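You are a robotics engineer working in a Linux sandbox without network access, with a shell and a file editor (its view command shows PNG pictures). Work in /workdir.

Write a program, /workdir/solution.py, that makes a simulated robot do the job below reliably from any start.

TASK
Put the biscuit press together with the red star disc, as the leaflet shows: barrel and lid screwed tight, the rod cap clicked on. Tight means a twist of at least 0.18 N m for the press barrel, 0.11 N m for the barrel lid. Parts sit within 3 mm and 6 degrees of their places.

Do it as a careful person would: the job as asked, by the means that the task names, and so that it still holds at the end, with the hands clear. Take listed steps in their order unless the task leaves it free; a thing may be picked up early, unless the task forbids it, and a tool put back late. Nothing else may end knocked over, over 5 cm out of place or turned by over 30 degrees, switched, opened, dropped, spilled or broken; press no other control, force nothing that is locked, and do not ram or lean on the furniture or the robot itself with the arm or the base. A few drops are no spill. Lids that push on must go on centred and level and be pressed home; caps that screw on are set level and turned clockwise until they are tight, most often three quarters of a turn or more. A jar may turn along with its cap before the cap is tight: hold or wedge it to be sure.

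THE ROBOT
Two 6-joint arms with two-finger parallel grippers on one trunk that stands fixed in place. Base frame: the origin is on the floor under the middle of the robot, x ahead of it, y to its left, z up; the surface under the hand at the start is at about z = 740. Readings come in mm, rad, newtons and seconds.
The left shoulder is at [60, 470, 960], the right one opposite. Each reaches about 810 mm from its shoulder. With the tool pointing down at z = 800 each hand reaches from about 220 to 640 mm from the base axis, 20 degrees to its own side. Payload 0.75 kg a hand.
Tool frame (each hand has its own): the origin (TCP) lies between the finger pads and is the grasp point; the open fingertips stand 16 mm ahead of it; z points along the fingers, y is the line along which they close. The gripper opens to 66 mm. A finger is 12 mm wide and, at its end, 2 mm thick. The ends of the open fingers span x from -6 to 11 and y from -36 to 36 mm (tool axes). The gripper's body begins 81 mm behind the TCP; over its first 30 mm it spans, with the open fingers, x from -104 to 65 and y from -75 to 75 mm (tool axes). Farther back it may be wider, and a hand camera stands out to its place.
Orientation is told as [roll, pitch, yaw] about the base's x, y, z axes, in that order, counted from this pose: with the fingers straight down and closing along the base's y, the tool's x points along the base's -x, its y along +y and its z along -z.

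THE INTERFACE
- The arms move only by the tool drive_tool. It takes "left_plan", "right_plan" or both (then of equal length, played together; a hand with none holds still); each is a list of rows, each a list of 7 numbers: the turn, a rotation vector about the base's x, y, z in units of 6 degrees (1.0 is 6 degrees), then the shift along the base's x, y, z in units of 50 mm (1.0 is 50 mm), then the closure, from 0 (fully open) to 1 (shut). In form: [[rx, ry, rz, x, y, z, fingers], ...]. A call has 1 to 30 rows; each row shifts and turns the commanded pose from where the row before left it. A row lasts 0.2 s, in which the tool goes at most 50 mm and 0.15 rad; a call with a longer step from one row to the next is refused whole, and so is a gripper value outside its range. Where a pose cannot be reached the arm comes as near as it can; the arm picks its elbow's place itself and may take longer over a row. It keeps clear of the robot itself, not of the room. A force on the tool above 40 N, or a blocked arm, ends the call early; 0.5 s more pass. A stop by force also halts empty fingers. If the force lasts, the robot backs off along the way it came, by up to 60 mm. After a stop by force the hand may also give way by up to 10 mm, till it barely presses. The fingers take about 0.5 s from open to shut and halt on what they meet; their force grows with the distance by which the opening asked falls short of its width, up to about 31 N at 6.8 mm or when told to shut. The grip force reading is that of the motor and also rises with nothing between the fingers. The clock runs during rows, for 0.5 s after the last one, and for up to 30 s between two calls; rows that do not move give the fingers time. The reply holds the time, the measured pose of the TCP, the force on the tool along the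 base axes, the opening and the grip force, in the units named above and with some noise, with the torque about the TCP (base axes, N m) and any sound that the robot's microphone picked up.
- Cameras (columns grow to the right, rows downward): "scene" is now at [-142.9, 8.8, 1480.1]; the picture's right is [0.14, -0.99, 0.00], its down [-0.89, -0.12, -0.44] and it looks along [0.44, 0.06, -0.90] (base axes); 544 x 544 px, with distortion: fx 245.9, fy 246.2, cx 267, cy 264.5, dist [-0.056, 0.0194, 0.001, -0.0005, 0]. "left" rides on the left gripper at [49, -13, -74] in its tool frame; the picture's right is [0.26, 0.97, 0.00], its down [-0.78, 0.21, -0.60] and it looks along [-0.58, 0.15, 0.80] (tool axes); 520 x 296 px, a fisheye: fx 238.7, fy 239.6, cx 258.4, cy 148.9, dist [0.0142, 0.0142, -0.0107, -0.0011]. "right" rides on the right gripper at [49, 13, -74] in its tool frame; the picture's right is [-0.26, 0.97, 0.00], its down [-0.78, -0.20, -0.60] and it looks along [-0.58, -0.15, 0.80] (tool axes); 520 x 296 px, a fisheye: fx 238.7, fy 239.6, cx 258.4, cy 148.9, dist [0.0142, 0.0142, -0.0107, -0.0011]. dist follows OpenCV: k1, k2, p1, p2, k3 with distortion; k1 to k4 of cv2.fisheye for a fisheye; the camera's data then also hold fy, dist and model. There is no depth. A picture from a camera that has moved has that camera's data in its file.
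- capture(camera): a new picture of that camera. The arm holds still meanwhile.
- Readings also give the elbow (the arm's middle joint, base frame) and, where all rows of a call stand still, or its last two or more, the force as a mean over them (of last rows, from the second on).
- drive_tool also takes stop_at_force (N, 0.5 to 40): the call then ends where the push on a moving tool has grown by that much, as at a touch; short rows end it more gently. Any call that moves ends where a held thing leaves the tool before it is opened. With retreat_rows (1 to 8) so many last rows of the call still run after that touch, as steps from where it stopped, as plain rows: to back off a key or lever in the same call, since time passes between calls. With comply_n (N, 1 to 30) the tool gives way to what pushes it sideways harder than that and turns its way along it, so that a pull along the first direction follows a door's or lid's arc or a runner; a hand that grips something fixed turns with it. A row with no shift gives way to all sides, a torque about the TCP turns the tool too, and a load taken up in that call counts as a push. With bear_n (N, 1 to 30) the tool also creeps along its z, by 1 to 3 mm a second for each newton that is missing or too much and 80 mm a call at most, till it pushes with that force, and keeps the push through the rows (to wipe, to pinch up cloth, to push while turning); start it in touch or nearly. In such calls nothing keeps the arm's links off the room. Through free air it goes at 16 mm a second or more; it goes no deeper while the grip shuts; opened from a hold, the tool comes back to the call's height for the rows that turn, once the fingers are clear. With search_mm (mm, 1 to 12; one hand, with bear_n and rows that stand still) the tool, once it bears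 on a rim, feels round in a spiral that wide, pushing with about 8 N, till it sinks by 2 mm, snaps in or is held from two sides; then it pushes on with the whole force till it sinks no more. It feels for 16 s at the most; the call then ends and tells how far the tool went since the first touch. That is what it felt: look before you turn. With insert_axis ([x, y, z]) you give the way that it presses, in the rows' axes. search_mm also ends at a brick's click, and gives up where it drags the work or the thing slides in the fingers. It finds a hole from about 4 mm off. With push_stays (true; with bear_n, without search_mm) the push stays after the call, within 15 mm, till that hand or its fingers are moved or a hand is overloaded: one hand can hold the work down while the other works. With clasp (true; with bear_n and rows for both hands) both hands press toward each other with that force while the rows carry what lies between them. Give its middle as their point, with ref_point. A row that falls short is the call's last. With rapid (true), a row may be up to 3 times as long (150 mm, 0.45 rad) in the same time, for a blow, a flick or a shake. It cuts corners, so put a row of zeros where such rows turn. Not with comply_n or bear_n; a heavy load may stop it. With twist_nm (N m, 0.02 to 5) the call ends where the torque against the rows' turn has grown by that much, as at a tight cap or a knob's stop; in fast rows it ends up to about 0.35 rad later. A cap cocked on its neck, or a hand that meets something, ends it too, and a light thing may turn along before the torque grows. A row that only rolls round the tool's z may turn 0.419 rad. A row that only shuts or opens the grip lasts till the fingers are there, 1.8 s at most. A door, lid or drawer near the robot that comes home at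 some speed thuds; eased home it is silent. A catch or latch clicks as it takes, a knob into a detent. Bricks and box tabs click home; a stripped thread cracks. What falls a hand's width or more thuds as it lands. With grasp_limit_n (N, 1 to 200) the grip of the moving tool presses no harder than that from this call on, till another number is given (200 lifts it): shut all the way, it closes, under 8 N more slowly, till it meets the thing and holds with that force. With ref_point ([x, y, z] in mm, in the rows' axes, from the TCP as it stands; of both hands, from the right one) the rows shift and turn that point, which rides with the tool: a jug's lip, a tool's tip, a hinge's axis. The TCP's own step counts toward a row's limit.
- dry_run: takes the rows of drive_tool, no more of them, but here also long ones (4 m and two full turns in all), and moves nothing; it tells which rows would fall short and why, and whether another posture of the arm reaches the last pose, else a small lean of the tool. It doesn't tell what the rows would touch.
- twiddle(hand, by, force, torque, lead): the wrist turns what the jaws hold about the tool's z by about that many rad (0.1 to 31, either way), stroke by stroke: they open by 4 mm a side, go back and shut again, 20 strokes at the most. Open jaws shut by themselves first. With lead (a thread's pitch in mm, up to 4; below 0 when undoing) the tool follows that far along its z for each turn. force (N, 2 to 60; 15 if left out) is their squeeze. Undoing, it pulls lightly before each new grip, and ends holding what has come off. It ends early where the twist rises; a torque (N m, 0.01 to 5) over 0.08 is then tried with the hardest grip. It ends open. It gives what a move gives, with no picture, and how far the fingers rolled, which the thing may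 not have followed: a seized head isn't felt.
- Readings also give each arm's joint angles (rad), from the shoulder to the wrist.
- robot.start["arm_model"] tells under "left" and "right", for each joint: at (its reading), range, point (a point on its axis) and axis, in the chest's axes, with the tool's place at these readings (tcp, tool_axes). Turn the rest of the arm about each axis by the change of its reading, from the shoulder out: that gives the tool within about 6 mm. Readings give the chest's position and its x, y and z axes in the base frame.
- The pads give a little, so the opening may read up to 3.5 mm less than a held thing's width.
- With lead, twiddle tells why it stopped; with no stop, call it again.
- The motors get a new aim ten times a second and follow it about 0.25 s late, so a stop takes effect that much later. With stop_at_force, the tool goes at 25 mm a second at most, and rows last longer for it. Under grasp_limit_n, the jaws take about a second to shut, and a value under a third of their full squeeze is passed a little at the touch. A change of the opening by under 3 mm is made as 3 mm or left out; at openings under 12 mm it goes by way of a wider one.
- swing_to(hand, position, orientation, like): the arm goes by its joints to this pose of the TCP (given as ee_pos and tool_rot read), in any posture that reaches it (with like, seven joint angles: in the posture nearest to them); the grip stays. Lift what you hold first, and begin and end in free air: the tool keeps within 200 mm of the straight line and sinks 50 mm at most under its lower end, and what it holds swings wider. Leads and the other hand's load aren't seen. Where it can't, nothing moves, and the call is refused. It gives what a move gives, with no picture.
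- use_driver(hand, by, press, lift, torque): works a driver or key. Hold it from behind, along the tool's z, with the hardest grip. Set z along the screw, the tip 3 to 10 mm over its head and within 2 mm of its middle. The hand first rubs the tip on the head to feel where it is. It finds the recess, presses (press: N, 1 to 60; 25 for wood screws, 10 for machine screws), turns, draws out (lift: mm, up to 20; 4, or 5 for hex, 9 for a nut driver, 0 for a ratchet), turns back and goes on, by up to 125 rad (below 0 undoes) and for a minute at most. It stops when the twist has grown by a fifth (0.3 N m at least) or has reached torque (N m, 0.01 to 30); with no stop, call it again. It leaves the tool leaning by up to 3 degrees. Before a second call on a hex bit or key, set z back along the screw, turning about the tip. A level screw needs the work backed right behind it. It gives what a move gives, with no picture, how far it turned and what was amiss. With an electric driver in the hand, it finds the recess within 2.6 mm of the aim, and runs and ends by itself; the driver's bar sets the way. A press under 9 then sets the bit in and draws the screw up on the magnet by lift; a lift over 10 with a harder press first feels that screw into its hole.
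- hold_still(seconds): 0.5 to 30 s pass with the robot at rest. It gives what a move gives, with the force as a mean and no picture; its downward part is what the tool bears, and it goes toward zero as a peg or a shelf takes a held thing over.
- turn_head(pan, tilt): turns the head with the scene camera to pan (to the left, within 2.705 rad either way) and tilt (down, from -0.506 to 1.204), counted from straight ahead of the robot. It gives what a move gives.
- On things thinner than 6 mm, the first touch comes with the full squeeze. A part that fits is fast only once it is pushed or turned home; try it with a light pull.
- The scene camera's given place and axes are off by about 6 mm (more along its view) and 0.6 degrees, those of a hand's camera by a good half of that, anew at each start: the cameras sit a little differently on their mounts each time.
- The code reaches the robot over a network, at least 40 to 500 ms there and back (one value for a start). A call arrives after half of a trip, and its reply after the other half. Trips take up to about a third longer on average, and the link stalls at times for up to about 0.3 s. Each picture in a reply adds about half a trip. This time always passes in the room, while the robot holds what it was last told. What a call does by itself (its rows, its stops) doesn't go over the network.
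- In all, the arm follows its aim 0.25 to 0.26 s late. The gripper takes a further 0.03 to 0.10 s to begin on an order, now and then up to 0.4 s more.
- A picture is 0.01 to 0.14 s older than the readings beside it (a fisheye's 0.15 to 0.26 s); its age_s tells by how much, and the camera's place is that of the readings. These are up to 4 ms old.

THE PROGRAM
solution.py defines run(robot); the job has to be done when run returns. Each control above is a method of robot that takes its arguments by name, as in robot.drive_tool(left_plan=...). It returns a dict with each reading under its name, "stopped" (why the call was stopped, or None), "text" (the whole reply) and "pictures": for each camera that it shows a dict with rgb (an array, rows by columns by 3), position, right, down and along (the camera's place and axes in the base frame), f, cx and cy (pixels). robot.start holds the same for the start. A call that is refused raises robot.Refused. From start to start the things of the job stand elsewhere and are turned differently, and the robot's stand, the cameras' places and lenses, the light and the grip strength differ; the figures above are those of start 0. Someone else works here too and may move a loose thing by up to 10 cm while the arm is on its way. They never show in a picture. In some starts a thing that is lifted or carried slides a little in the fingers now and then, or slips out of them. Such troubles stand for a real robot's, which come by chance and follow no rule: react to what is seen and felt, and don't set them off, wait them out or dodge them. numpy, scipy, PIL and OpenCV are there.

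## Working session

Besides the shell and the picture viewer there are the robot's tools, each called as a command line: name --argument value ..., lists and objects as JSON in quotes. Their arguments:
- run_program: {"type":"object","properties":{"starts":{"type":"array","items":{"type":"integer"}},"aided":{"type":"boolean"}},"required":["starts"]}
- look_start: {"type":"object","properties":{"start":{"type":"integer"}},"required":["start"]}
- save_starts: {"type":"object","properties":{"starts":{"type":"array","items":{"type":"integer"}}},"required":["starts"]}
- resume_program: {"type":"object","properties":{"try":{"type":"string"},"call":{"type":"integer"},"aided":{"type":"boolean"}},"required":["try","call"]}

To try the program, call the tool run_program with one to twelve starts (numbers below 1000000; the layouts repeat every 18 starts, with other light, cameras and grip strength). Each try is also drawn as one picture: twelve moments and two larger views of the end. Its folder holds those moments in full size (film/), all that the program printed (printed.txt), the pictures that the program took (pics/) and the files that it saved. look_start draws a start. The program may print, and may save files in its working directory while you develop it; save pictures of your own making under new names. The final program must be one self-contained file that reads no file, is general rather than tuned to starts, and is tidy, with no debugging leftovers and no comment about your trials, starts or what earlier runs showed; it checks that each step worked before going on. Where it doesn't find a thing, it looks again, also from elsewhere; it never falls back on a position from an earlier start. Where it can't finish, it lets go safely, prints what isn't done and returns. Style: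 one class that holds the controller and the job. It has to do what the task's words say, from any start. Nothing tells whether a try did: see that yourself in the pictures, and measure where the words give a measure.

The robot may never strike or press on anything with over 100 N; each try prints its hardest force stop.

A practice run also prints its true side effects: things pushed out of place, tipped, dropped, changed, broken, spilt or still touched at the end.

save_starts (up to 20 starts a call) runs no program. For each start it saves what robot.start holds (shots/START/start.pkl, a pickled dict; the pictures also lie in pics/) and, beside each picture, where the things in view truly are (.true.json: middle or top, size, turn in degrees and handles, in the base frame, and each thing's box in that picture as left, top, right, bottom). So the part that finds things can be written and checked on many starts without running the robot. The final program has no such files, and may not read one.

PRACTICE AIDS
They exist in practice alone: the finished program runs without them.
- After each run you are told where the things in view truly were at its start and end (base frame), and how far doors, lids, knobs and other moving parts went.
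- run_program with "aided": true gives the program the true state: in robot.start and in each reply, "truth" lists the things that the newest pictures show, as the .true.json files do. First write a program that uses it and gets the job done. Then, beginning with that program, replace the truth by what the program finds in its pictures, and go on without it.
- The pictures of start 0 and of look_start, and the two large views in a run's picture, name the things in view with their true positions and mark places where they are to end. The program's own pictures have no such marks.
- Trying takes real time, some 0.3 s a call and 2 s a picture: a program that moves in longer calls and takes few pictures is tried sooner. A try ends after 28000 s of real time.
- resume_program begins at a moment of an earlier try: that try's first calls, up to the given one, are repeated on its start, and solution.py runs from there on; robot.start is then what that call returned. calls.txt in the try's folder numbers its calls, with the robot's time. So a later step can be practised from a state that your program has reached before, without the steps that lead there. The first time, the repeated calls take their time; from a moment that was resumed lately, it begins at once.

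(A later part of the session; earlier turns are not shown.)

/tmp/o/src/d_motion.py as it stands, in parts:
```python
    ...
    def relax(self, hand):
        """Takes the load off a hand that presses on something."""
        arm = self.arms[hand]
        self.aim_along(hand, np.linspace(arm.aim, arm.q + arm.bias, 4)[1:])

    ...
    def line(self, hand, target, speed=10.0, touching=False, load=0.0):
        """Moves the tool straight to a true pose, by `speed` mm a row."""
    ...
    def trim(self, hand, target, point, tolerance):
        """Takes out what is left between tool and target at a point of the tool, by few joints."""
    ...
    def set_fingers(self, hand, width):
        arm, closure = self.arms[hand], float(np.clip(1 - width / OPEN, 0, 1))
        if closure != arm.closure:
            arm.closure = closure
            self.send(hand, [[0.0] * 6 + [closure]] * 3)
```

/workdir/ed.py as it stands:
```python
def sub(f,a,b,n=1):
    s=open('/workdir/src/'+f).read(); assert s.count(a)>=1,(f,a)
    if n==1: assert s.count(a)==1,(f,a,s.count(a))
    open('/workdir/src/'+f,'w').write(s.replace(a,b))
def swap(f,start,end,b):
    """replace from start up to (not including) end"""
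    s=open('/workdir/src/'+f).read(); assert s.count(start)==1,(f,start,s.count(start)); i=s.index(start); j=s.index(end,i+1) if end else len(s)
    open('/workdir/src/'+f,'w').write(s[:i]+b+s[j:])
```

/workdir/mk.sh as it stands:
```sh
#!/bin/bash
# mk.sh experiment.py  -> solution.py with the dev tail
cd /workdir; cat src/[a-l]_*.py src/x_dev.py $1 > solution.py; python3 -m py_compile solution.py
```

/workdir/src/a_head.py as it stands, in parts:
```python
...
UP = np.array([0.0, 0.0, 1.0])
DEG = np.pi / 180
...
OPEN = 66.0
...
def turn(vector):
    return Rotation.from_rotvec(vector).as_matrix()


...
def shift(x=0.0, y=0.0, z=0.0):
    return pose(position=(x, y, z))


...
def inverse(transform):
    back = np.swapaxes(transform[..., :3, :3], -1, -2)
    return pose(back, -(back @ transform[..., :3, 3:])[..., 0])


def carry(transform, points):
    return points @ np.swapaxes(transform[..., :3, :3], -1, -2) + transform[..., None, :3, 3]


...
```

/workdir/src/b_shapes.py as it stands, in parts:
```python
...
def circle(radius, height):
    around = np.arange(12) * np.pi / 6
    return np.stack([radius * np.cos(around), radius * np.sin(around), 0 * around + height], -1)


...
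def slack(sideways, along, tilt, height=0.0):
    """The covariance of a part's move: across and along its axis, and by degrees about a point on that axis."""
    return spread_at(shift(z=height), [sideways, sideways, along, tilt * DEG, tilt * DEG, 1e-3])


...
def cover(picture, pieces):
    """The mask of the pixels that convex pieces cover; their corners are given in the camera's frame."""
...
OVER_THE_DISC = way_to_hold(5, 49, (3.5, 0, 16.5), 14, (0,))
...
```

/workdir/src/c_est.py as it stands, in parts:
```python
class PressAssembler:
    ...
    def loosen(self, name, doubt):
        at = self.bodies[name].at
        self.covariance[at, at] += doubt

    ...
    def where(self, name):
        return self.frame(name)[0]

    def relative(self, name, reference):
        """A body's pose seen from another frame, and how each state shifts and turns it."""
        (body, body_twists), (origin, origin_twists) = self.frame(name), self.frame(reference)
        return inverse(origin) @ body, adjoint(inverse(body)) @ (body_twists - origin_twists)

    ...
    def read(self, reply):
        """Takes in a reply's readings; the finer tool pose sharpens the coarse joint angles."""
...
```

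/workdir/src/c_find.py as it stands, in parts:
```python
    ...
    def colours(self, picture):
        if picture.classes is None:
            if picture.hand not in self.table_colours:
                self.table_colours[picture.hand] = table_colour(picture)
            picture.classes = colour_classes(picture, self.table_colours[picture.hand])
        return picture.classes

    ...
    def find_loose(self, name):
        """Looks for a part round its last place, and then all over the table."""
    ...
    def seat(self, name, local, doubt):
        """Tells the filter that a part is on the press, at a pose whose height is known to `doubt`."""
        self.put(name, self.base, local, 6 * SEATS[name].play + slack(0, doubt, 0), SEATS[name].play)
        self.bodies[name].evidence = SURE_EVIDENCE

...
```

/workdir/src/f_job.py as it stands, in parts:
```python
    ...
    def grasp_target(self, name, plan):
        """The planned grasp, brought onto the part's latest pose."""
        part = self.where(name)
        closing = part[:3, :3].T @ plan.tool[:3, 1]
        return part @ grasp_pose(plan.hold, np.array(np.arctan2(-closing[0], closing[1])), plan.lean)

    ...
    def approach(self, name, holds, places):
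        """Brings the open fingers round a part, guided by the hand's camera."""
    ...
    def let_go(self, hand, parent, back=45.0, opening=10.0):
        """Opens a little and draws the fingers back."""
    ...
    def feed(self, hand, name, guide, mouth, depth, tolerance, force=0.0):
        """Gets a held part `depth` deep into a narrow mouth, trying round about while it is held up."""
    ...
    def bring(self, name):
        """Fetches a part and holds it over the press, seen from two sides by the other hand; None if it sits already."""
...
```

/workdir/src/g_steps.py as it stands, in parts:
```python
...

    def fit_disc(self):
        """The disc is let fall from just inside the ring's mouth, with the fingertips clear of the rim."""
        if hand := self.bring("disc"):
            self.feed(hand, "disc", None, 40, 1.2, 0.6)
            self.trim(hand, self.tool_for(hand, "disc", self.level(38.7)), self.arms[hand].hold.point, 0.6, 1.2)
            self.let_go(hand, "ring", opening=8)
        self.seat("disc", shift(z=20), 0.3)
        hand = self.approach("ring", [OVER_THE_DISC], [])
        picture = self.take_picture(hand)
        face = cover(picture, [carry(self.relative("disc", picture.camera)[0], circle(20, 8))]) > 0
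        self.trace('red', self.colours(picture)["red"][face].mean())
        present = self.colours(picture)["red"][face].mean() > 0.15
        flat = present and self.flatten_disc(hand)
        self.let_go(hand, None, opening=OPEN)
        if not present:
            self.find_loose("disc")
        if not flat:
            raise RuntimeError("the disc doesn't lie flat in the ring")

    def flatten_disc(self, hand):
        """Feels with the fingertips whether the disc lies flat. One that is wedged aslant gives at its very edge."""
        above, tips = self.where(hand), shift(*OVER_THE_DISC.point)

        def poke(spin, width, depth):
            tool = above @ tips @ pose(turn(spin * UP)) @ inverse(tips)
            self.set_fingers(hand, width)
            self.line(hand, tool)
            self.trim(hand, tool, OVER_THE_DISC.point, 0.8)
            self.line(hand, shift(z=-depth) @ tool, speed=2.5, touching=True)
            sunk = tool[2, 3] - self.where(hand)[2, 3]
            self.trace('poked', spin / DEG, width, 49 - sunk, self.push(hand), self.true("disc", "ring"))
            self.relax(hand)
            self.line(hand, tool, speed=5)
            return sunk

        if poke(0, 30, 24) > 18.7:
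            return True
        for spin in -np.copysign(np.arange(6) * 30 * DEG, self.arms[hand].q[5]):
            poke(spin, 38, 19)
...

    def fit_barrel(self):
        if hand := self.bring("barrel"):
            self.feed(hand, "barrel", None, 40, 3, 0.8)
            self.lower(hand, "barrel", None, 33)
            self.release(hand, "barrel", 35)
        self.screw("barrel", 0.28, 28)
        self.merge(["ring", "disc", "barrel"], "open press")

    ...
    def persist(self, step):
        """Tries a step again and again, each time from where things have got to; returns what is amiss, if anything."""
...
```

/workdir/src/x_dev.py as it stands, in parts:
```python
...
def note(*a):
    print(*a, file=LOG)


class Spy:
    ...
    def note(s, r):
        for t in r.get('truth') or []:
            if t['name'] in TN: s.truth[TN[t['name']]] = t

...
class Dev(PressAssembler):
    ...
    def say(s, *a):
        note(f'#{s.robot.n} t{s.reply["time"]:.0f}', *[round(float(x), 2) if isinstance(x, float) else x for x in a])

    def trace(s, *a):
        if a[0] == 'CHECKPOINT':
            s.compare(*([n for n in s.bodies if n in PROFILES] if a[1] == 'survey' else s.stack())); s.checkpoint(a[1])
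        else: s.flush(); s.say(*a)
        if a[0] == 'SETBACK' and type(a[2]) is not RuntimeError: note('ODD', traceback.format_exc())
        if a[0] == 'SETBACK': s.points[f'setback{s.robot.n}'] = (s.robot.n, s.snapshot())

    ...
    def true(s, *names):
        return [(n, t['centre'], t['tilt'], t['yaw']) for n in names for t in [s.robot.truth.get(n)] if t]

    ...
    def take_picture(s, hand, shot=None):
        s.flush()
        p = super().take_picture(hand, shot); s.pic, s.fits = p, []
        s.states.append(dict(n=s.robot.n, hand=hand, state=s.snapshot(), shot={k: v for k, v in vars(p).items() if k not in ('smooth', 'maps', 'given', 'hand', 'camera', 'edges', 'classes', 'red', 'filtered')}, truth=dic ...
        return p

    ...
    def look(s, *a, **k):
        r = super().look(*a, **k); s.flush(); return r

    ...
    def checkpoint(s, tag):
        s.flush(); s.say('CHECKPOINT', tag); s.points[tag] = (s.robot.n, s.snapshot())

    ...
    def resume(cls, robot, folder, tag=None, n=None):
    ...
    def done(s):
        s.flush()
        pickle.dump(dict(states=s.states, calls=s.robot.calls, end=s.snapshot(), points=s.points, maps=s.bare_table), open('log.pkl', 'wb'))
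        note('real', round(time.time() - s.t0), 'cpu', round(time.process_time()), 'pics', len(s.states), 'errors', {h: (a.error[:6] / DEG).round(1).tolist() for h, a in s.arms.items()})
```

```bash
cd /workdir; cut -c1-200 runs/025_start87/log.txt | sed "s/'//g; s/\.0,/,/g" | tail -40
```

```text
#113 t262 plan ring right cost 0.0 lean 0 h 49 w 30 [ 1.1  0.7  1.1  0.   1.3 -0.3]
#117 t269 r ring 0.68/438 d0.3,0.2 s0
#121 t275 r ring 0.58/572 d0.7,0.2 s2
#126 t283 r ring 0.57/502 d0.4,0.3 s1
#127 t283 r ring 0.55/509 d0.3,0.2 s1
#132 t292 over [-0.   0.4 39.7] [2, 3.1, 0.5] -0.02 [(disc, [312, -5, 770.0], 22, -106.0), (ring, [314, -4, 760.0], 0, -46.0)]
#133 t295 in [ 0.1 -0.5 30. ] [-1.7, -2.3, -0.5] 0.0 [(disc, [312, -5, 770.0], 22, -106.0), (ring, [314, -4, 760.0], 0, -46.0)]
#134 t298 turned [ 0.3 -1.2 28.5] [0.2, 0.2, -0.6] 0.05 [(disc, [312, -5, 770.0], 22, -106.0), (ring, [313, -5, 760.0], 0, -46.0)]
#135 t301 turned [ 0.4 -0.5 30.5] [-1.7, -2.5, -0.6] 0.01 [(disc, [312, -5, 770.0], 22, -106.0), (ring, [313, -5, 760.0], 0, -46.0)]
#136 t304 turned [-0.3  1.5 29.9] [-0.8, -1.4, -0.4] 0.0 [(disc, [312, -5, 770.0], 22, -106.0), (ring, [313, -5, 760.0], 0, -46.0)]
#137 t307 turned [ 1.6 -0.6 28.9] [-0.9, -1.7, -0.9] 0.01 [(disc, [312, -5, 770.0], 22, -106.0), (ring, [313, -5, 760.0], 0, -46.0)]
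#138 t310 up [-1.5  0.8 48. ] [0.4, -0.7, -1.6] -0.04 [(disc, [312, -5, 770.0], 22, -106.0), (ring, [313, -5, 760.0], 0, -46.0)]
#140 t312 r ring 0.63/506 d0.5,0.9 s2
#144 t319 over [-0.2  0.3 37.7] [-0.2, -0.2, -0.5] -0.01 [(disc, [312, -5, 770.0], 22, -106.0), (ring, [313, -5, 760.0], 0, -46.0)]
#145 t322 in [ 0.1 -0.8 27.2] [-1.6, -3.1, -0.5] 0.02 [(disc, [312, -5, 770.0], 22, -106.0), (ring, [313, -5, 760.0], 0, -46.0)]
#146 t325 turned [ 2.7  0.7 26.1] [-0.1, 1.3, -0.7] 0.01 [(disc, [312, -5, 770.0], 22, -106.0), (ring, [313, -5, 760.0], 0, -46.0)]
#147 t328 turned [-0.4  0.2 27.6] [-0.1, 0.4, 0.0] 0.01 [(disc, [311, -5, 770.0], 22, -105.0), (ring, [312, -5, 760.0], 0, -46.0)]
#148 t331 turned [ 0.5  1.2 28.6] [2.1, 2.6, -0.2] -0.01 [(disc, [311, -5, 770.0], 22, -105.0), (ring, [312, -5, 760.0], 0, -46.0)]
#149 t334 turned [-0.2 -2.  25.9] [0, -0.6, 0.2] 0.0 [(disc, [311, -6, 770.0], 22, -106.0), (ring, [312, -5, 760.0], 0, -46.0)]
#150 t337 up [ 0.2 -0.2 48.9] [-1.1, -1.6, -0.9] 0.03 [(disc, [311, -6, 770.0], 22, -106.0), (ring, [312, -5, 760.0], 0, -46.0)]
#152 t339 r ring 0.56/481 d2.6,0.0 s2
#154 t343 over [-0.2 -0.6 38.2] [-0.1, -0.3, 0.0] 0.02 [(disc, [311, -6, 770.0], 22, -106.0), (ring, [312, -5, 760.0], 0, -46.0)]
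#155 t345 in [ 0.3 -0.2 26.3] [-0.1, 1, -0.3] -0.03 [(disc, [311, -6, 770.0], 22, -106.0), (ring, [312, -5, 760.0], 0, -46.0)]
#156 t349 turned [-1.2  0.1 27.9] [0.8, 2.6, -0.1] 0.0 [(disc, [310, -6, 770.0], 22, -106.0), (ring, [311, -5, 760.0], 0, -46.0)]
#157 t352 turned [ 0.8 -0.3 27.2] [-1.4, -2.2, -0.5] 0.02 [(disc, [310, -6, 770.0], 22, -106.0), (ring, [311, -5, 760.0], 0, -46.0)]
#158 t355 turned [-0.1 -0.8 25.7] [-1.5, -1.5, -0.4] 0.01 [(disc, [310, -6, 770.0], 22, -106.0), (ring, [311, -5, 760.0], 0, -46.0)]
#159 t358 turned [ 1.5  0.6 25.3] [-2.5, -2.5, -0.9] 0.0 [(disc, [310, -5, 770.0], 22, -106.0), (ring, [311, -5, 760.0], 0, -46.0)]
#160 t361 up [-1.6 -0.1 48.5] [0, -0.2, -1.2] 0.02 [(disc, [310, -5, 770.0], 22, -106.0), (ring, [311, -5, 760.0], 0, -46.0)]
real 105 cpu 2 pics 6 errors {left: [-0.4, 0.9, -1.1, 2, 2.4, -0.1], right: [1, 0.5, -0.8, -0.3, -0.1, 3.2]}
```

```bash
cd /workdir; cat > e8.py <<'EOF'


def run(robot):
    a = Dev.resume(robot, '020_start87', n=113)
    try:
        a.seat("disc", shift(z=20), 0.3)
        hand = a.approach("ring", [OVER_THE_DISC], [])
        tips = shift(*OVER_THE_DISC.point)
        def st(tag): a.say(tag, (inverse(a.where('ring')) @ a.where(hand) @ tips)[:3, 3], a.reply[hand + '_ft_force'], a.true('disc', 'ring'))
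        a.set_fingers(hand, 0)
        for way in np.array([90, 270, 180, 0, 45, 315]) * DEG:
            a.loosen('ring', slack(6, 0, 0)); a.look(hand, ['ring'])
            tool = a.grasp_target('ring', Record(tool=a.where(hand), hold=OVER_THE_DISC, lean=0.0))
            a.line(hand, shift(z=-8) @ tool); a.trim(hand, shift(z=-8) @ tool, OVER_THE_DISC.point, 0.8)
            a.line(hand, shift(z=-23) @ tool, speed=2.5); st('in')
            out = np.array([np.cos(way), np.sin(way), 0])
            a.line(hand, shift(*(3 * out - 23 * UP)) @ tool, speed=2); st('side')
            a.line(hand, shift(*(10 * out - 15 * UP)) @ tool, speed=1.5); st('stroke %d' % (way / DEG))
            a.line(hand, shift(*(5 * out)) @ tool, speed=4); st('up')
            if a.robot.truth['disc']['tilt'] < 3: break
    except Exception:
        note(traceback.format_exc()); print('CRASH')
    a.done()
EOF
./mk.sh e8.py
```

```text
(no output)
```

resume_program --try "020_start87" --call 113 --aided true

```text
start 87: the program ran to its end; ended at 376 s after 57 calls; force stops 0; side effects: none; picture: runs/026_start87/film.png
truly, at the start (base frame, mm): biscuit press foot ring middle [400.0, 8.0, 760.0], turned -15.0 degrees; red star disc middle [343.0, 195.0, 760.0], turned -91.0 degrees; piston middle [491.0, 310.0, 764.0], turned -25.0 degrees; plunger rod middle [455.0, -305.0, 827.0], turned -90.0 degrees; wooden palm grip middle [323.0, -180.0, 760.0], turned 61.0 degrees; press barrel middle [502.0, 203.0, 773.0], turned -114.0 degrees; barrel lid middle [496.0, -121.0, 754.0], turned -15.0 degrees; rod cap middle [412.0, -339.0, 756.0], turned -68.0 degrees; yellow round disc middle [341.0, 130.0, 760.0], turned -91.0 degrees; parts board middle [400.0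, -250.0, 759.0], turned -90.0 degrees; blue flower disc middle [344.0, 260.0, 760.0], turned -91.0 degrees; parts board middle [403.0, 193.0, 748.0], turned -91.0 degrees; leaflet middle [660.0, -30.0, 873.0], turned -90.0 degrees
truly, at the end (base frame, mm): biscuit press foot ring middle [305.0, -4.0, 760.0], turned -47.0 degrees; red star disc middle [304.0, -4.0, 764.0], turned -113.0 degrees; piston middle [491.0, 310.0, 764.0], turned -25.0 degrees; plunger rod middle [455.0, -305.0, 827.0], turned -90.0 degrees; wooden palm grip middle [323.0, -180.0, 760.0], turned 61.0 degrees; press barrel middle [502.0, 203.0, 773.0], turned -114.0 degrees; barrel lid middle [496.0, -121.0, 754.0], turned -15.0 degrees; rod cap middle [412.0, -339.0, 756.0], turned -68.0 degrees; yellow round disc middle [341.0, 130.0, 760.0], turned -91.0 degrees; parts board middle [403.0, 193.0, 748.0], turned -91.0 degrees; parts board middle [400.0, -250.0, 759.0], turned -90.0 degrees; blue flower disc middle [344.0, 260.0, 760.0], turned -91.0 degrees; leaflet middle [660.0, -30.0, 873.0], turned -90.0 degrees
```

```bash
cd /workdir; cut -c1-200 runs/026_start87/log.txt | sed "s/'//g; s/\.0,/,/g" | tail -40
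```

```text
#113 t262 plan ring right cost 0.0 lean 0 h 49 w 30 [ 1.1  0.7  1.1  0.   1.3 -0.3]
#117 t269 r ring 0.69/433 d0.2,0.1 s0
#121 t275 r ring 0.59/581 d0.7,0.3 s2
#125 t281 r ring 0.56/500 d0.4,0.3 s1
#126 t281 r ring 0.56/469 d0.2,0.2 s0
#132 t294 in [ 0.  -0.5 27.9] [-1.2, -0.8, -0.5] [(disc, [312, -5, 770.0], 22, -106.0), (ring, [314, -4, 760.0], 0, -46.0)]
#133 t296 side [ 0.3  2.7 23.4] [1.4, 1.8, 1.6] [(disc, [312, -3, 770.0], 22, -106.0), (ring, [314, -3, 760.0], 0, -46.0)]
#134 t299 stroke 90 [-5.8  7.9 30.8] [2.7, 3.7, -0.2] [(disc, [312, 1, 770.0], 22, -107.0), (ring, [313, 1, 760.0], 0, -46.0)]
#135 t302 up [-4.5  3.5 48.5] [-0.2, 0.9, 0.1] [(disc, [312, 1, 770.0], 22, -107.0), (ring, [313, 1, 760.0], 0, -46.0)]
#136 t302 r ring 0.56/456 d5.2,0.3 s1
#139 t309 in [ 0.7  0.8 24.5] [0.5, 2.1, -0.9] [(disc, [312, 1, 770.0], 22, -107.0), (ring, [313, 1, 760.0], 0, -46.0)]
#140 t311 side [ 2.  -1.2 27.6] [2, 2, 0.4] [(disc, [311, 0, 770.0], 22, -107.0), (ring, [313, 0, 760.0], 0, -46.0)]
#141 t314 stroke 270 [ 5.3 -8.2 34. ] [0.8, 1.3, 0.2] [(disc, [311, -2, 770.0], 22, -107.0), (ring, [312, -1, 760.0], 0, -46.0)]
#142 t316 up [ 3.8 -4.4 51.5] [0.1, 0.3, 0.1] [(disc, [311, -2, 770.0], 22, -107.0), (ring, [312, -2, 760.0], 0, -46.0)]
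#143 t316 r ring 0.58/467 d3,0.4 s0
#145 t322 in [-0.7 -0.2 28. ] [-0.1, -1, -0.5] [(disc, [311, -2, 770.0], 22, -107.0), (ring, [312, -2, 760.0], 0, -46.0)]
#146 t324 side [-0.7 -0.6 26.9] [1.7, 0.4, -0.2] [(disc, [310, -2, 770.0], 22, -107.0), (ring, [312, -2, 760.0], 0, -46.0)]
#147 t327 stroke 180 [-9.4 -6.  32.6] [-1.1, -2.3, -2.1] [(disc, [303, -5, 770.0], 22, -108.0), (ring, [305, -4, 760.0], 0, -47.0)]
#148 t329 up [-7.5 -2.9 49.5] [0.4, 0.3, -1.0] [(disc, [303, -5, 770.0], 22, -108.0), (ring, [305, -4, 760.0], 0, -47.0)]
#149 t329 r ring 0.52/476 d8.3,0.1 s2
#152 t336 in [-0.3  0.1 27.4] [-0.2, -1.1, -0.4] [(disc, [303, -5, 770.0], 22, -108.0), (ring, [305, -4, 760.0], 0, -47.0)]
#153 t338 side [ 1.5  1.4 24.2] [1.4, 1.9, -1.0] [(disc, [303, -5, 770.0], 22, -108.0), (ring, [305, -5, 760.0], 0, -47.0)]
#154 t342 stroke 0 [ 8.1  7.4 37.4] [0.7, 2.7, -0.2] [(disc, [303, -5, 770.0], 22, -108.0), (ring, [305, -5, 760.0], 0, -47.0)]
#155 t344 up [ 4.5  2.3 48. ] [-0.3, -1, 0.2] [(disc, [303, -5, 770.0], 22, -108.0), (ring, [305, -5, 760.0], 0, -47.0)]
#156 t344 r ring 0.57/437 d0.3,0.2 s0
#159 t352 in [-0.2  0.2 26. ] [1.8, 3.5, 0.5] [(disc, [303, -5, 770.0], 22, -108.0), (ring, [305, -5, 760.0], 0, -47.0)]
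#160 t354 side [ 0.9  2.2 24. ] [0.8, 0.9, -1.1] [(disc, [304, -4, 770.0], 23, -107.0), (ring, [305, -4, 760.0], 0, -47.0)]
#161 t357 stroke 45 [ 4.3  8.2 30.7] [2.9, 3.3, -1.0] [(disc, [304, -4, 770.0], 23, -105.0), (ring, [305, -3, 760.0], 0, -47.0)]
#162 t360 up [ 1.9  4.6 50.5] [1.1, 0.2, 0.3] [(disc, [304, -4, 770.0], 23, -105.0), (ring, [305, -3, 760.0], 0, -47.0)]
#163 t360 r ring 0.59/422 d1.8,0.2 s0
#167 t368 in [-0.8  0.6 26.5] [0.9, -0.4, -0.6] [(disc, [304, -4, 770.0], 22, -105.0), (ring, [305, -3, 760.0], 0, -47.0)]
#168 t370 side [ 2.8  0.3 28.8] [-1.8, -2.7, 0.0] [(disc, [304, -4, 770.0], 22, -105.0), (ring, [305, -3, 760.0], 0, -47.0)]
#169 t373 stroke 315 [ 9.5 -2.7 34.7] [-1.3, -2.6, -0.8] [(disc, [304, -4, 764.0], 0, -113.0), (ring, [305, -4, 760.0], 0, -47.0)]
#170 t376 up [ 6.1 -1.4 48.1] [-0.5, -3, -0.9] [(disc, [304, -4, 764.0], 0, -113.0), (ring, [305, -4, 760.0], 0, -47.0)]
real 152 cpu 2 pics 9 errors {left: [-0.4, 0.9, -1.1, 2, 2.5, -0.1], right: [1, 0.5, -0.8, -0.3, -0.1, 3.2]}
```

```bash
cd /workdir; cat > /tmp/ed3.py <<'EOF'
exec(open('/workdir/ed.py').read())
swap('g_steps.py','    def fit_disc(self','    def fit_barrel(self):','''    def fit_disc(self):
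        """The disc is let fall from inside the ring's mouth. Then its colour is checked, and its height is felt."""
        if hand := self.bring("disc"):
            self.feed(hand, "disc", None, 40, 1.8, 0.6)
            self.let_go(hand, "ring", opening=8)
        self.seat("disc", shift(z=20), 0.3)
        hand = self.approach("ring", [OVER_THE_DISC], [])
        above, picture = self.where(hand), self.take_picture(hand)
        face = cover(picture, [carry(self.relative("disc", picture.camera)[0], circle(20, 8))]) > 0
        self.trace('red', self.colours(picture)["red"][face].mean())
        if self.colours(picture)["red"][face].mean() < 0.3:
            self.find_loose("disc")
            raise RuntimeError("the disc isn't in the ring")
        self.line(hand, shift(z=-24) @ above, speed=2.5, touching=True)
        self.relax(hand)
        aslant = above[2, 3] - self.where(hand)[2, 3] < 18.5
        self.trace('felt', 49 - above[2, 3] + self.where(hand)[2, 3], self.true("disc", "ring"))
        self.line(hand, above, speed=5)
        if aslant:
            self.stir_disc(hand)
        self.let_go(hand, None, opening=OPEN)
        if aslant:
            raise RuntimeError("the disc stands aslant in the ring")

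    def stir_disc(self, hand):
        """Frees a wedged disc by stirring with the shut fingertips in its hole."""
        self.set_fingers(hand, 0)
        self.look(hand, ["ring"])
        above = self.grasp_target("ring", Record(tool=self.where(hand), hold=OVER_THE_DISC, lean=0.0))
        self.trim(hand, shift(z=-6) @ above, OVER_THE_DISC.point, 0.8)
        self.line(hand, shift(z=-23) @ above, speed=2.5)
        for count, aside in enumerate(np.tile(circle(8, -23)[::2], (2, 1))):
            self.line(hand, shift(*aside + 0.3 * count * UP) @ above, speed=3)
            self.trace('stirred', self.where(hand)[:3, 3] - above[:3, 3] + 49 * UP, self.true("disc", "ring"))
        self.line(hand, shift(z=20) @ self.where(hand), speed=4)
        self.loosen("ring", slack(5, 0, 0))

''')
EOF
python3 /tmp/ed3.py; cat > e8.py <<'EOF'


def run(robot):
    global ATTEMPTS
    ATTEMPTS = 4
    t = round(robot.start['time'])
    a = Dev.resume(robot, '020_start87', n=113) if t < 300 else Dev.resume(robot, '024_start87', n=162)
    try:
        a.persist(a.fit_disc); a.checkpoint('fit_disc')
    except Exception:
        note(traceback.format_exc()); print('CRASH')
    a.done()
EOF
./mk.sh e8.py; tail -2 runs/024_start87/calls.txt
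```

```text
162 359.0 s drive_tool
163 360.6 s drive_tool
```

resume_program --try "020_start87" --call 113 --aided true

```text
start 87: the program ran to its end; ended at 542 s after 142 calls; force stops 0; side effects: none; picture: runs/027_start87/film.png
truly, at the start (base frame, mm): biscuit press foot ring middle [400.0, 8.0, 760.0], turned -15.0 degrees; red star disc middle [343.0, 195.0, 760.0], turned -91.0 degrees; piston middle [491.0, 310.0, 764.0], turned -25.0 degrees; plunger rod middle [455.0, -305.0, 827.0], turned -90.0 degrees; wooden palm grip middle [323.0, -180.0, 760.0], turned 61.0 degrees; press barrel middle [502.0, 203.0, 773.0], turned -114.0 degrees; barrel lid middle [496.0, -121.0, 754.0], turned -15.0 degrees; rod cap middle [412.0, -339.0, 756.0], turned -68.0 degrees; yellow round disc middle [341.0, 130.0, 760.0], turned -91.0 degrees; parts board middle [400.0, -250.0, 759.0], turned -90.0 degrees; blue flower disc middle [344.0, 260.0, 760.0], turned -91.0 degrees; parts board middle [403.0, 193.0, 748.0], turned -91.0 degrees; leaflet middle [660.0, -30.0, 873.0], turned -90.0 degrees
truly, at the end (base frame, mm): biscuit press foot ring middle [302.0, -27.0, 760.0], turned -39.0 degrees; red star disc middle [301.0, -28.0, 770.0], turned -99.0 degrees; piston middle [491.0, 310.0, 764.0], turned -25.0 degrees; plunger rod middle [455.0, -305.0, 827.0], turned -90.0 degrees; wooden palm grip middle [323.0, -180.0, 760.0], turned 61.0 degrees; press barrel middle [502.0, 203.0, 773.0], turned -114.0 degrees; barrel lid middle [496.0, -121.0, 754.0], turned -15.0 degrees; rod cap middle [412.0, -339.0, 756.0], turned -68.0 degrees; yellow round disc middle [341.0, 130.0, 760.0], turned -91.0 degrees; parts board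 middle [403.0, 193.0, 748.0], turned -91.0 degrees; parts board middle [400.0, -250.0, 759.0], turned -90.0 degrees; blue flower disc middle [344.0, 260.0, 760.0], turned -91.0 degrees; leaflet middle [660.0, -30.0, 873.0], turned -90.0 degrees
```

```bash
cd /workdir; cut -c1-200 runs/027_start87/log.txt | sed "s/'//g; s/\.0,/,/g" | tail -60
```

```text
#153 t338 r ring 0.58/576 d0.4,0.3 s0
#158 t346 r ring 0.53/504 d0.1,0.2 s0
#159 t346 red 0.92737156
#161 t351 felt 37.29 [(disc, [310, -10, 770.0], 22, -107.0), (ring, [312, -9, 760.0], 0, -45.0)]
#164 t355 r ring 0.58/443 d0.4,0.2 s0
#167 t363 stirred [ 6.8  0.5 25.9] [(disc, [313, -9, 770.0], 23, -107.0), (ring, [315, -8, 760.0], 0, -45.0)]
#168 t365 stirred [ 5.1  6.1 24.7] [(disc, [315, -5, 770.0], 23, -105.0), (ring, [316, -5, 760.0], 0, -45.0)]
#169 t367 stirred [-1.3  5.9 29.5] [(disc, [312, -6, 770.0], 22, -105.0), (ring, [313, -6, 760.0], 0, -45.0)]
#170 t370 stirred [-7.3  0.8 31.5] [(disc, [306, -10, 770.0], 22, -105.0), (ring, [307, -10, 760.0], 0, -45.0)]
#171 t372 stirred [-5.3 -4.3 30.5] [(disc, [305, -13, 770.0], 22, -104.0), (ring, [306, -12, 760.0], 0, -44.0)]
#172 t375 stirred [ 1.1 -5.6 26.1] [(disc, [307, -15, 770.0], 22, -104.0), (ring, [309, -14, 760.0], 0, -44.0)]
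#173 t377 stirred [ 7.2 -0.9 23.5] [(disc, [315, -11, 770.0], 22, -105.0), (ring, [316, -10, 760.0], 0, -45.0)]
#174 t379 stirred [ 5.2  6.1 25.2] [(disc, [316, -6, 770.0], 23, -105.0), (ring, [317, -6, 760.0], 0, -45.0)]
#175 t382 stirred [-1.   6.7 29.2] [(disc, [312, -6, 770.0], 22, -105.0), (ring, [313, -5, 760.0], 0, -44.0)]
#176 t384 stirred [-6.7  0.9 31.7] [(disc, [306, -10, 770.0], 22, -105.0), (ring, [308, -9, 760.0], 0, -44.0)]
#177 t386 stirred [-4.8 -6.  30.3] [(disc, [304, -14, 770.0], 22, -104.0), (ring, [306, -13, 760.0], 0, -43.0)]
#178 t388 stirred [ 1.2 -6.4 27.5] [(disc, [307, -15, 770.0], 21, -106.0), (ring, [308, -15, 760.0], 0, -43.0)]
#182 t398 SETBACK fit_disc the disc stands aslant in the ring
#182 t398 plan ring right cost 0.0 lean 0 h 49 w 30 [ 1.1  0.7  1.2  0.   1.2 -0.3]
#185 t402 r ring 0.66/472 d6.9,0.0 s2
#188 t407 r ring 0.58/579 d0.7,0.2 s1
#193 t414 r ring 0.58/487 d0.3,0.2 s1
#194 t414 red 0.9242167
#196 t420 felt 36.98 [(disc, [307, -16, 770.0], 22, -104.0), (ring, [308, -15, 760.0], 0, -43.0)]
#199 t424 r ring 0.57/451 d0.3,0.3 s0
#204 t435 stirred [ 6.  -0.3 24.6] [(disc, [310, -16, 770.0], 22, -104.0), (ring, [311, -15, 760.0], 0, -43.0)]
#205 t437 stirred [ 5.5  5.3 24.1] [(disc, [312, -12, 770.0], 22, -104.0), (ring, [313, -11, 760.0], 0, -43.0)]
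#206 t440 stirred [-1.6  6.7 28.5] [(disc, [308, -12, 770.0], 22, -105.0), (ring, [309, -11, 760.0], 0, -43.0)]
#207 t442 stirred [-8.   1.7 32.7] [(disc, [302, -16, 770.0], 22, -104.0), (ring, [303, -15, 760.0], 0, -42.0)]
#208 t445 stirred [-5.1 -5.6 30. ] [(disc, [301, -19, 770.0], 22, -103.0), (ring, [302, -19, 760.0], 0, -42.0)]
#209 t447 stirred [ 1.  -5.9 24.9] [(disc, [305, -21, 770.0], 23, -103.0), (ring, [306, -20, 760.0], 0, -42.0)]
#210 t449 stirred [ 7.  -1.  23.9] [(disc, [312, -17, 770.0], 22, -104.0), (ring, [313, -16, 760.0], 0, -43.0)]
#211 t452 stirred [ 5.2  4.4 25.9] [(disc, [312, -13, 770.0], 24, -105.0), (ring, [314, -13, 760.0], 0, -43.0)]
#212 t454 stirred [-1.4  5.8 30.8] [(disc, [309, -13, 770.0], 23, -104.0), (ring, [311, -12, 760.0], 0, -42.0)]
#213 t457 stirred [-6.7  1.3 31.4] [(disc, [304, -16, 770.0], 22, -103.0), (ring, [305, -16, 760.0], 0, -41.0)]
#214 t459 stirred [-5.5 -5.1 30.4] [(disc, [302, -20, 770.0], 22, -102.0), (ring, [304, -19, 760.0], 0, -41.0)]
#215 t462 stirred [ 1.  -5.7 26.1] [(disc, [304, -21, 770.0], 23, -102.0), (ring, [305, -20, 760.0], 0, -41.0)]
#219 t471 SETBACK fit_disc the disc stands aslant in the ring
#219 t471 plan ring right cost 0.0 lean 0 h 49 w 30 [ 1.1  0.7  1.2  0.   1.2 -0.3]
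#222 t476 r ring 0.67/462 d6.5,0.1 s2
#225 t480 r ring 0.59/572 d0.2,0.3 s0
#229 t486 r ring 0.56/500 d0.2,0.3 s0
#230 t486 red 0.9331588
#232 t491 felt 37.67 [(disc, [304, -21, 770.0], 22, -103.0), (ring, [306, -21, 760.0], 0, -41.0)]
#235 t495 r ring 0.57/439 d0.2,0.2 s0
#240 t506 stirred [ 6.5  1.7 24.8] [(disc, [308, -19, 770.0], 22, -103.0), (ring, [309, -19, 760.0], 0, -41.0)]
#241 t508 stirred [ 4.8  6.6 26.5] [(disc, [309, -16, 770.0], 22, -101.0), (ring, [311, -16, 760.0], 0, -41.0)]
#242 t510 stirred [-0.8  7.1 30.1] [(disc, [307, -17, 770.0], 22, -101.0), (ring, [308, -16, 760.0], 0, -41.0)]
#243 t513 stirred [-6.2  1.7 31.6] [(disc, [301, -21, 770.0], 22, -101.0), (ring, [303, -20, 760.0], 0, -41.0)]
#244 t515 stirred [-4.6 -4.3 30.3] [(disc, [300, -24, 770.0], 22, -100.0), (ring, [302, -24, 760.0], 0, -40.0)]
#245 t518 stirred [ 0.7 -4.9 25.1] [(disc, [302, -26, 770.0], 22, -100.0), (ring, [303, -25, 760.0], 0, -40.0)]
#246 t520 stirred [ 7.5 -1.5 23.8] [(disc, [309, -22, 770.0], 22, -101.0), (ring, [311, -22, 760.0], 0, -41.0)]
#247 t523 stirred [ 6.1  3.9 25. ] [(disc, [311, -19, 770.0], 22, -101.0), (ring, [312, -19, 760.0], 0, -41.0)]
#248 t525 stirred [-1.8  6.3 29.8] [(disc, [306, -17, 770.0], 22, -100.0), (ring, [307, -17, 760.0], 0, -40.0)]
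#249 t527 stirred [-7.5  0.2 31.4] [(disc, [300, -22, 770.0], 22, -100.0), (ring, [301, -22, 760.0], 0, -40.0)]
#250 t530 stirred [-5.8 -4.4 30.9] [(disc, [299, -24, 770.0], 22, -99.0), (ring, [300, -24, 760.0], 0, -39.0)]
#251 t532 stirred [ 0.3 -6.9 27.4] [(disc, [300, -27, 770.0], 22, -99.0), (ring, [302, -26, 760.0], 0, -39.0)]
#255 t542 SETBACK fit_disc the disc stands aslant in the ring
#255 t542 CHECKPOINT fit_disc
real 418 cpu 5 pics 20 errors {left: [-0.4, 0.9, -1.1, 2, 2.4, -0.1], right: [1, 0.5, -0.8, -0.4, -0.1, 3.2]}
```

```bash
cd /workdir; cat > /tmp/ed4.py <<'EOF'
exec(open('/workdir/ed.py').read())
swap('g_steps.py','    def stir_disc(self','    def fit_barrel(self):','''    def free_disc(self, hand):
        """Lifts the low side of a wedged disc: the shut fingertips stroke up its hole's wall, to each side in turn."""
        self.set_fingers(hand, 0)
        for way in circle(1, 0)[self.random.integers(3)::3]:
            self.look(hand, ["ring"])
            above = self.grasp_target("ring", Record(tool=self.where(hand), hold=OVER_THE_DISC, lean=0.0))
            self.trim(hand, shift(z=-6) @ above, OVER_THE_DISC.point, 1.2)
            for aside, depth in ((0, 23), (7, 23), (14, 12), (10, 0)):
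                self.line(hand, shift(*aside * way - depth * UP) @ above, speed=2.5)
                self.trace('stroke', self.where(hand)[:3, 3] - above[:3, 3] + 49 * UP, self.true("disc", "ring"))
            self.loosen("ring", slack(6, 0, 0))

''')
sub('g_steps.py','self.stir_disc(hand)','self.free_disc(hand)')
EOF
python3 /tmp/ed4.py; cat > e8.py <<'EOF'


def run(robot):
    global ATTEMPTS
    ATTEMPTS = 3
    t = round(robot.start['time'])
    a = Dev.resume(robot, '020_start87', n=113) if t < 300 else Dev.resume(robot, '024_start87', n=163)
    try:
        a.persist(a.fit_disc); a.checkpoint('fit_disc')
    except Exception:
        note(traceback.format_exc()); print('CRASH')
    a.done()
EOF
./mk.sh e8.py
```

```text
(no output)
```

resume_program --try "020_start87" --call 113 --aided true

```text
start 87: the program ran to its end; ended at 398 s after 71 calls; force stops 0; side effects: none; picture: runs/028_start87/film.png
truly, at the start (base frame, mm): biscuit press foot ring middle [400.0, 8.0, 760.0], turned -15.0 degrees; red star disc middle [343.0, 195.0, 760.0], turned -91.0 degrees; piston middle [491.0, 310.0, 764.0], turned -25.0 degrees; plunger rod middle [455.0, -305.0, 827.0], turned -90.0 degrees; wooden palm grip middle [323.0, -180.0, 760.0], turned 61.0 degrees; press barrel middle [502.0, 203.0, 773.0], turned -114.0 degrees; barrel lid middle [496.0, -121.0, 754.0], turned -15.0 degrees; rod cap middle [412.0, -339.0, 756.0], turned -68.0 degrees; yellow round disc middle [341.0, 130.0, 760.0], turned -91.0 degrees; parts board middle [400.0, -250.0, 759.0], turned -90.0 degrees; blue flower disc middle [344.0, 260.0, 760.0], turned -91.0 degrees; parts board middle [403.0, 193.0, 748.0], turned -91.0 degrees; leaflet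 middle [660.0, -30.0, 873.0], turned -90.0 degrees
truly, at the end (base frame, mm): biscuit press foot ring middle [307.0, -9.0, 760.0], turned -46.0 degrees; red star disc middle [307.0, -9.0, 764.0], turned -112.0 degrees; piston middle [491.0, 310.0, 764.0], turned -25.0 degrees; plunger rod middle [455.0, -305.0, 827.0], turned -90.0 degrees; wooden palm grip middle [323.0, -180.0, 760.0], turned 61.0 degrees; press barrel middle [502.0, 203.0, 773.0], turned -114.0 degrees; barrel lid middle [496.0, -121.0, 754.0], turned -15.0 degrees; rod cap middle [412.0, -339.0, 756.0], turned -68.0 degrees; yellow round disc middle [341.0, 130.0, 760.0], turned -91.0 degrees; parts board middle [403.0, 193.0, 748.0], turned -91.0 degrees; parts board middle [400.0, -250.0, 759.0], turned -90.0 degrees; blue flower disc middle [344.0, 260.0, 760.0], turned -91.0 degrees; leaflet middle [660.0, -30.0, 873.0], turned -90.0 degrees
```

resume_program --try "024_start87" --call 163 --aided true

```text
start 87: the program ran to its end; ended at 474 s after 59 calls; force stops 1, the hardest at 40 N; side effects: none; picture: runs/029_start87/film.png
truly, at the start (base frame, mm): biscuit press foot ring middle [400.0, 8.0, 760.0], turned -15.0 degrees; red star disc middle [343.0, 195.0, 760.0], turned -91.0 degrees; piston middle [491.0, 310.0, 764.0], turned -25.0 degrees; plunger rod middle [455.0, -305.0, 827.0], turned -90.0 degrees; wooden palm grip middle [323.0, -180.0, 760.0], turned 61.0 degrees; press barrel middle [502.0, 203.0, 773.0], turned -114.0 degrees; barrel lid middle [496.0, -121.0, 754.0], turned -15.0 degrees; rod cap middle [412.0, -339.0, 756.0], turned -68.0 degrees; yellow round disc middle [341.0, 130.0, 760.0], turned -91.0 degrees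; parts board middle [400.0, -250.0, 759.0], turned -90.0 degrees; blue flower disc middle [344.0, 260.0, 760.0], turned -91.0 degrees; parts board middle [403.0, 193.0, 748.0], turned -91.0 degrees; leaflet middle [660.0, -30.0, 873.0], turned -90.0 degrees
truly, at the end (base frame, mm): biscuit press foot ring middle [313.0, -8.0, 760.0], turned -41.0 degrees; red star disc middle [313.0, -9.0, 764.0], turned -100.0 degrees; piston middle [491.0, 310.0, 764.0], turned -25.0 degrees; plunger rod middle [455.0, -305.0, 827.0], turned -90.0 degrees; wooden palm grip middle [323.0, -180.0, 760.0], turned 61.0 degrees; press barrel middle [502.0, 203.0, 773.0], turned -114.0 degrees; barrel lid middle [496.0, -121.0, 754.0], turned -15.0 degrees; rod cap middle [412.0, -339.0, 756.0], turned -68.0 degrees; yellow round disc middle [341.0, 130.0, 760.0], turned -91.0 degrees; parts board middle [403.0, 193.0, 748.0], turned -91.0 degrees; parts board middle [400.0, -250.0, 759.0], turned -90.0 degrees; blue flower disc middle [344.0, 260.0, 760.0], turned -91.0 degrees; leaflet middle [660.0, -30.0, 873.0], turned -90.0 degrees
```

```bash
cd /workdir; for r in 028 029; do grep -v ' r ring\| l ring' runs/${r}_start87/log.txt | cut -c1-200 | sed "s/'//g; s/\.0,/,/g" | head -48; done
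```

```text
#113 t262 plan ring right cost 0.0 lean 0 h 49 w 30 [ 1.1  0.7  1.1  0.   1.3 -0.3]
#133 t294 red 0.93626374
#135 t300 felt 34.67 [(disc, [312, -5, 770.0], 22, -106.0), (ring, [314, -4, 760.0], 0, -46.0)]
#140 t309 stroke [ 0.2  0.2 27.6] [(disc, [312, -5, 770.0], 22, -106.0), (ring, [314, -4, 760.0], 0, -46.0)]
#141 t311 stroke [ 4.3  3.5 23.6] [(disc, [314, -2, 770.0], 22, -106.0), (ring, [316, -1, 760.0], 0, -46.0)]
#142 t314 stroke [13.   9.9 41.5] [(disc, [314, -1, 770.0], 22, -106.0), (ring, [316, -1, 760.0], 0, -46.0)]
#143 t317 stroke [ 8.5  4.6 46.9] [(disc, [314, -1, 770.0], 22, -106.0), (ring, [316, -1, 760.0], 0, -46.0)]
#146 t322 stroke [ 0.6  0.3 25.3] [(disc, [314, -1, 770.0], 22, -106.0), (ring, [316, -1, 760.0], 0, -46.0)]
#147 t324 stroke [-2.8  5.3 26.4] [(disc, [312, 2, 770.0], 22, -106.0), (ring, [314, 2, 760.0], 0, -46.0)]
#148 t327 stroke [-7.3 13.4 38.4] [(disc, [312, 2, 770.0], 22, -105.0), (ring, [314, 2, 760.0], 0, -46.0)]
#149 t330 stroke [-5.1  8.6 49.6] [(disc, [312, 2, 770.0], 22, -105.0), (ring, [314, 2, 760.0], 0, -46.0)]
#152 t335 stroke [-0.1 -0.5 26.6] [(disc, [312, 1, 770.0], 22, -105.0), (ring, [313, 2, 760.0], 0, -46.0)]
#153 t337 stroke [-4.8 -3.7 28.6] [(disc, [308, -2, 770.0], 22, -105.0), (ring, [309, -1, 760.0], 0, -46.0)]
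#154 t340 stroke [-12.3  -7.9  36.5] [(disc, [305, -5, 770.0], 22, -106.0), (ring, [307, -4, 760.0], 0, -46.0)]
#155 t343 stroke [-8.1 -3.4 49.3] [(disc, [305, -5, 770.0], 22, -106.0), (ring, [307, -4, 760.0], 0, -46.0)]
#160 t352 stroke [ 0.6  0.8 26.6] [(disc, [305, -5, 770.0], 22, -106.0), (ring, [307, -4, 760.0], 0, -46.0)]
#161 t355 stroke [ 2.5 -4.7 27.5] [(disc, [305, -7, 770.0], 22, -106.0), (ring, [307, -7, 760.0], 0, -46.0)]
#162 t357 stroke [  8.  -13.2  36.7] [(disc, [307, -10, 764.0], 0, -112.0), (ring, [307, -9, 760.0], 0, -46.0)]
#163 t360 stroke [ 6.5 -7.4 50. ] [(disc, [307, -10, 764.0], 0, -112.0), (ring, [307, -9, 760.0], 0, -46.0)]
#166 t367 SETBACK fit_disc the disc stands aslant in the ring
#166 t367 plan ring right cost 0.0 lean 0 h 49 w 30 [ 1.1  0.7  1.2  0.   1.3 -0.3]
#178 t384 red 0.8961636
#180 t390 felt 26.81 [(disc, [307, -9, 764.0], 0, -112.0), (ring, [307, -9, 760.0], 0, -46.0)]
#184 t398 CHECKPOINT fit_disc
real 158 cpu 3 pics 12 errors {left: [-0.4, 0.9, -1.1, 2, 2.4, -0.1], right: [1, 0.5, -0.8, -0.4, -0.1, 3.2]}
#163 t361 plan ring right cost 0.0 lean 0 h 49 w 30 [1.1 0.7 1.1 0.  1.3 0.5]
#174 t376 red 0.89280635
#176 t382 felt 39.99 [(disc, [314, -9, 769.0], 28, -103.0), (ring, [313, -7, 760.0], 0, -41.0)]
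#181 t391 stroke [-0.  -0.  25.7] [(disc, [314, -9, 769.0], 28, -103.0), (ring, [313, -7, 760.0], 0, -41.0)]
#182 t393 stroke [ 3.2  6.8 25.9] [(disc, [316, -4, 769.0], 28, -102.0), (ring, [316, -2, 760.0], 0, -41.0)]
#183 t396 stroke [ 6.2 11.6 35. ] [(disc, [317, -3, 769.0], 27, -103.0), (ring, [316, -2, 760.0], 0, -41.0)]
#184 t399 stroke [ 5.2  9.1 51.2] [(disc, [317, -3, 769.0], 27, -103.0), (ring, [316, -2, 760.0], 0, -41.0)]
#187 t404 stroke [ 0.2 -0.5 25.4] [(disc, [317, -3, 769.0], 27, -103.0), (ring, [316, -2, 760.0], 0, -41.0)]
#188 t406 stroke [-4.1  3.  27.2] [(disc, [314, -2, 770.0], 31, -105.0), (ring, [313, -1, 760.0], 0, -41.0)]
#189 t409 stroke [-11.3   7.9  38.8] [(disc, [314, -2, 770.0], 29, -104.0), (ring, [313, -1, 760.0], 0, -41.0)]
#190 t412 stroke [-7.8  6.5 51.6] [(disc, [314, -2, 770.0], 29, -104.0), (ring, [313, -1, 760.0], 0, -41.0)]
#195 t421 stroke [ 0.2 -0.9 25.7] [(disc, [314, -3, 770.0], 27, -103.0), (ring, [313, -1, 760.0], 0, -41.0)]
#196 t423 stroke [-2.9 -6.2 27.6] [(disc, [312, -7, 770.0], 27, -103.0), (ring, [311, -5, 760.0], 0, -41.0)]
#197 t426 stroke [ -7.1 -13.   37.8] [(disc, [310, -9, 770.0], 22, -99.0), (ring, [309, -8, 760.0], 0, -40.0)]
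#198 t429 stroke [-4.8 -9.2 48.2] [(disc, [310, -9, 770.0], 22, -99.0), (ring, [309, -8, 760.0], 0, -40.0)]
#201 t434 stroke [-0.3 -0.8 24.4] [(disc, [310, -9, 770.0], 22, -99.0), (ring, [309, -8, 760.0], 0, -40.0)]
#202 t436 stroke [ 5.6 -1.7 28.6] [(disc, [312, -9, 769.0], 22, -101.0), (ring, [311, -8, 760.0], 0, -41.0)]
#203 t439 stroke [11.5 -9.6 35.5] [(disc, [313, -10, 764.0], 0, -100.0), (ring, [313, -9, 760.0], 0, -41.0)]
#204 t441 stroke [ 9.8 -5.6 50.3] [(disc, [313, -10, 764.0], 0, -100.0), (ring, [313, -9, 760.0], 0, -41.0)]
#207 t448 SETBACK fit_disc the disc stands aslant in the ring
#207 t448 plan ring right cost 0.0 lean 0 h 49 w 30 [1.1 0.7 1.2 0.  1.3 0.5]
#216 t460 red 0.902404
#218 t465 felt 26.91 [(disc, [313, -9, 764.0], 0, -100.0), (ring, [313, -8, 760.0], 0, -41.0)]
#222 t474 CHECKPOINT fit_disc
real 133 cpu 3 pics 12 errors {left: [-0.4, 1, -1.2, 2, 2.4, -0.1], right: [1, 0.5, -0.9, -0.3, -0.2, 3.1]}
```

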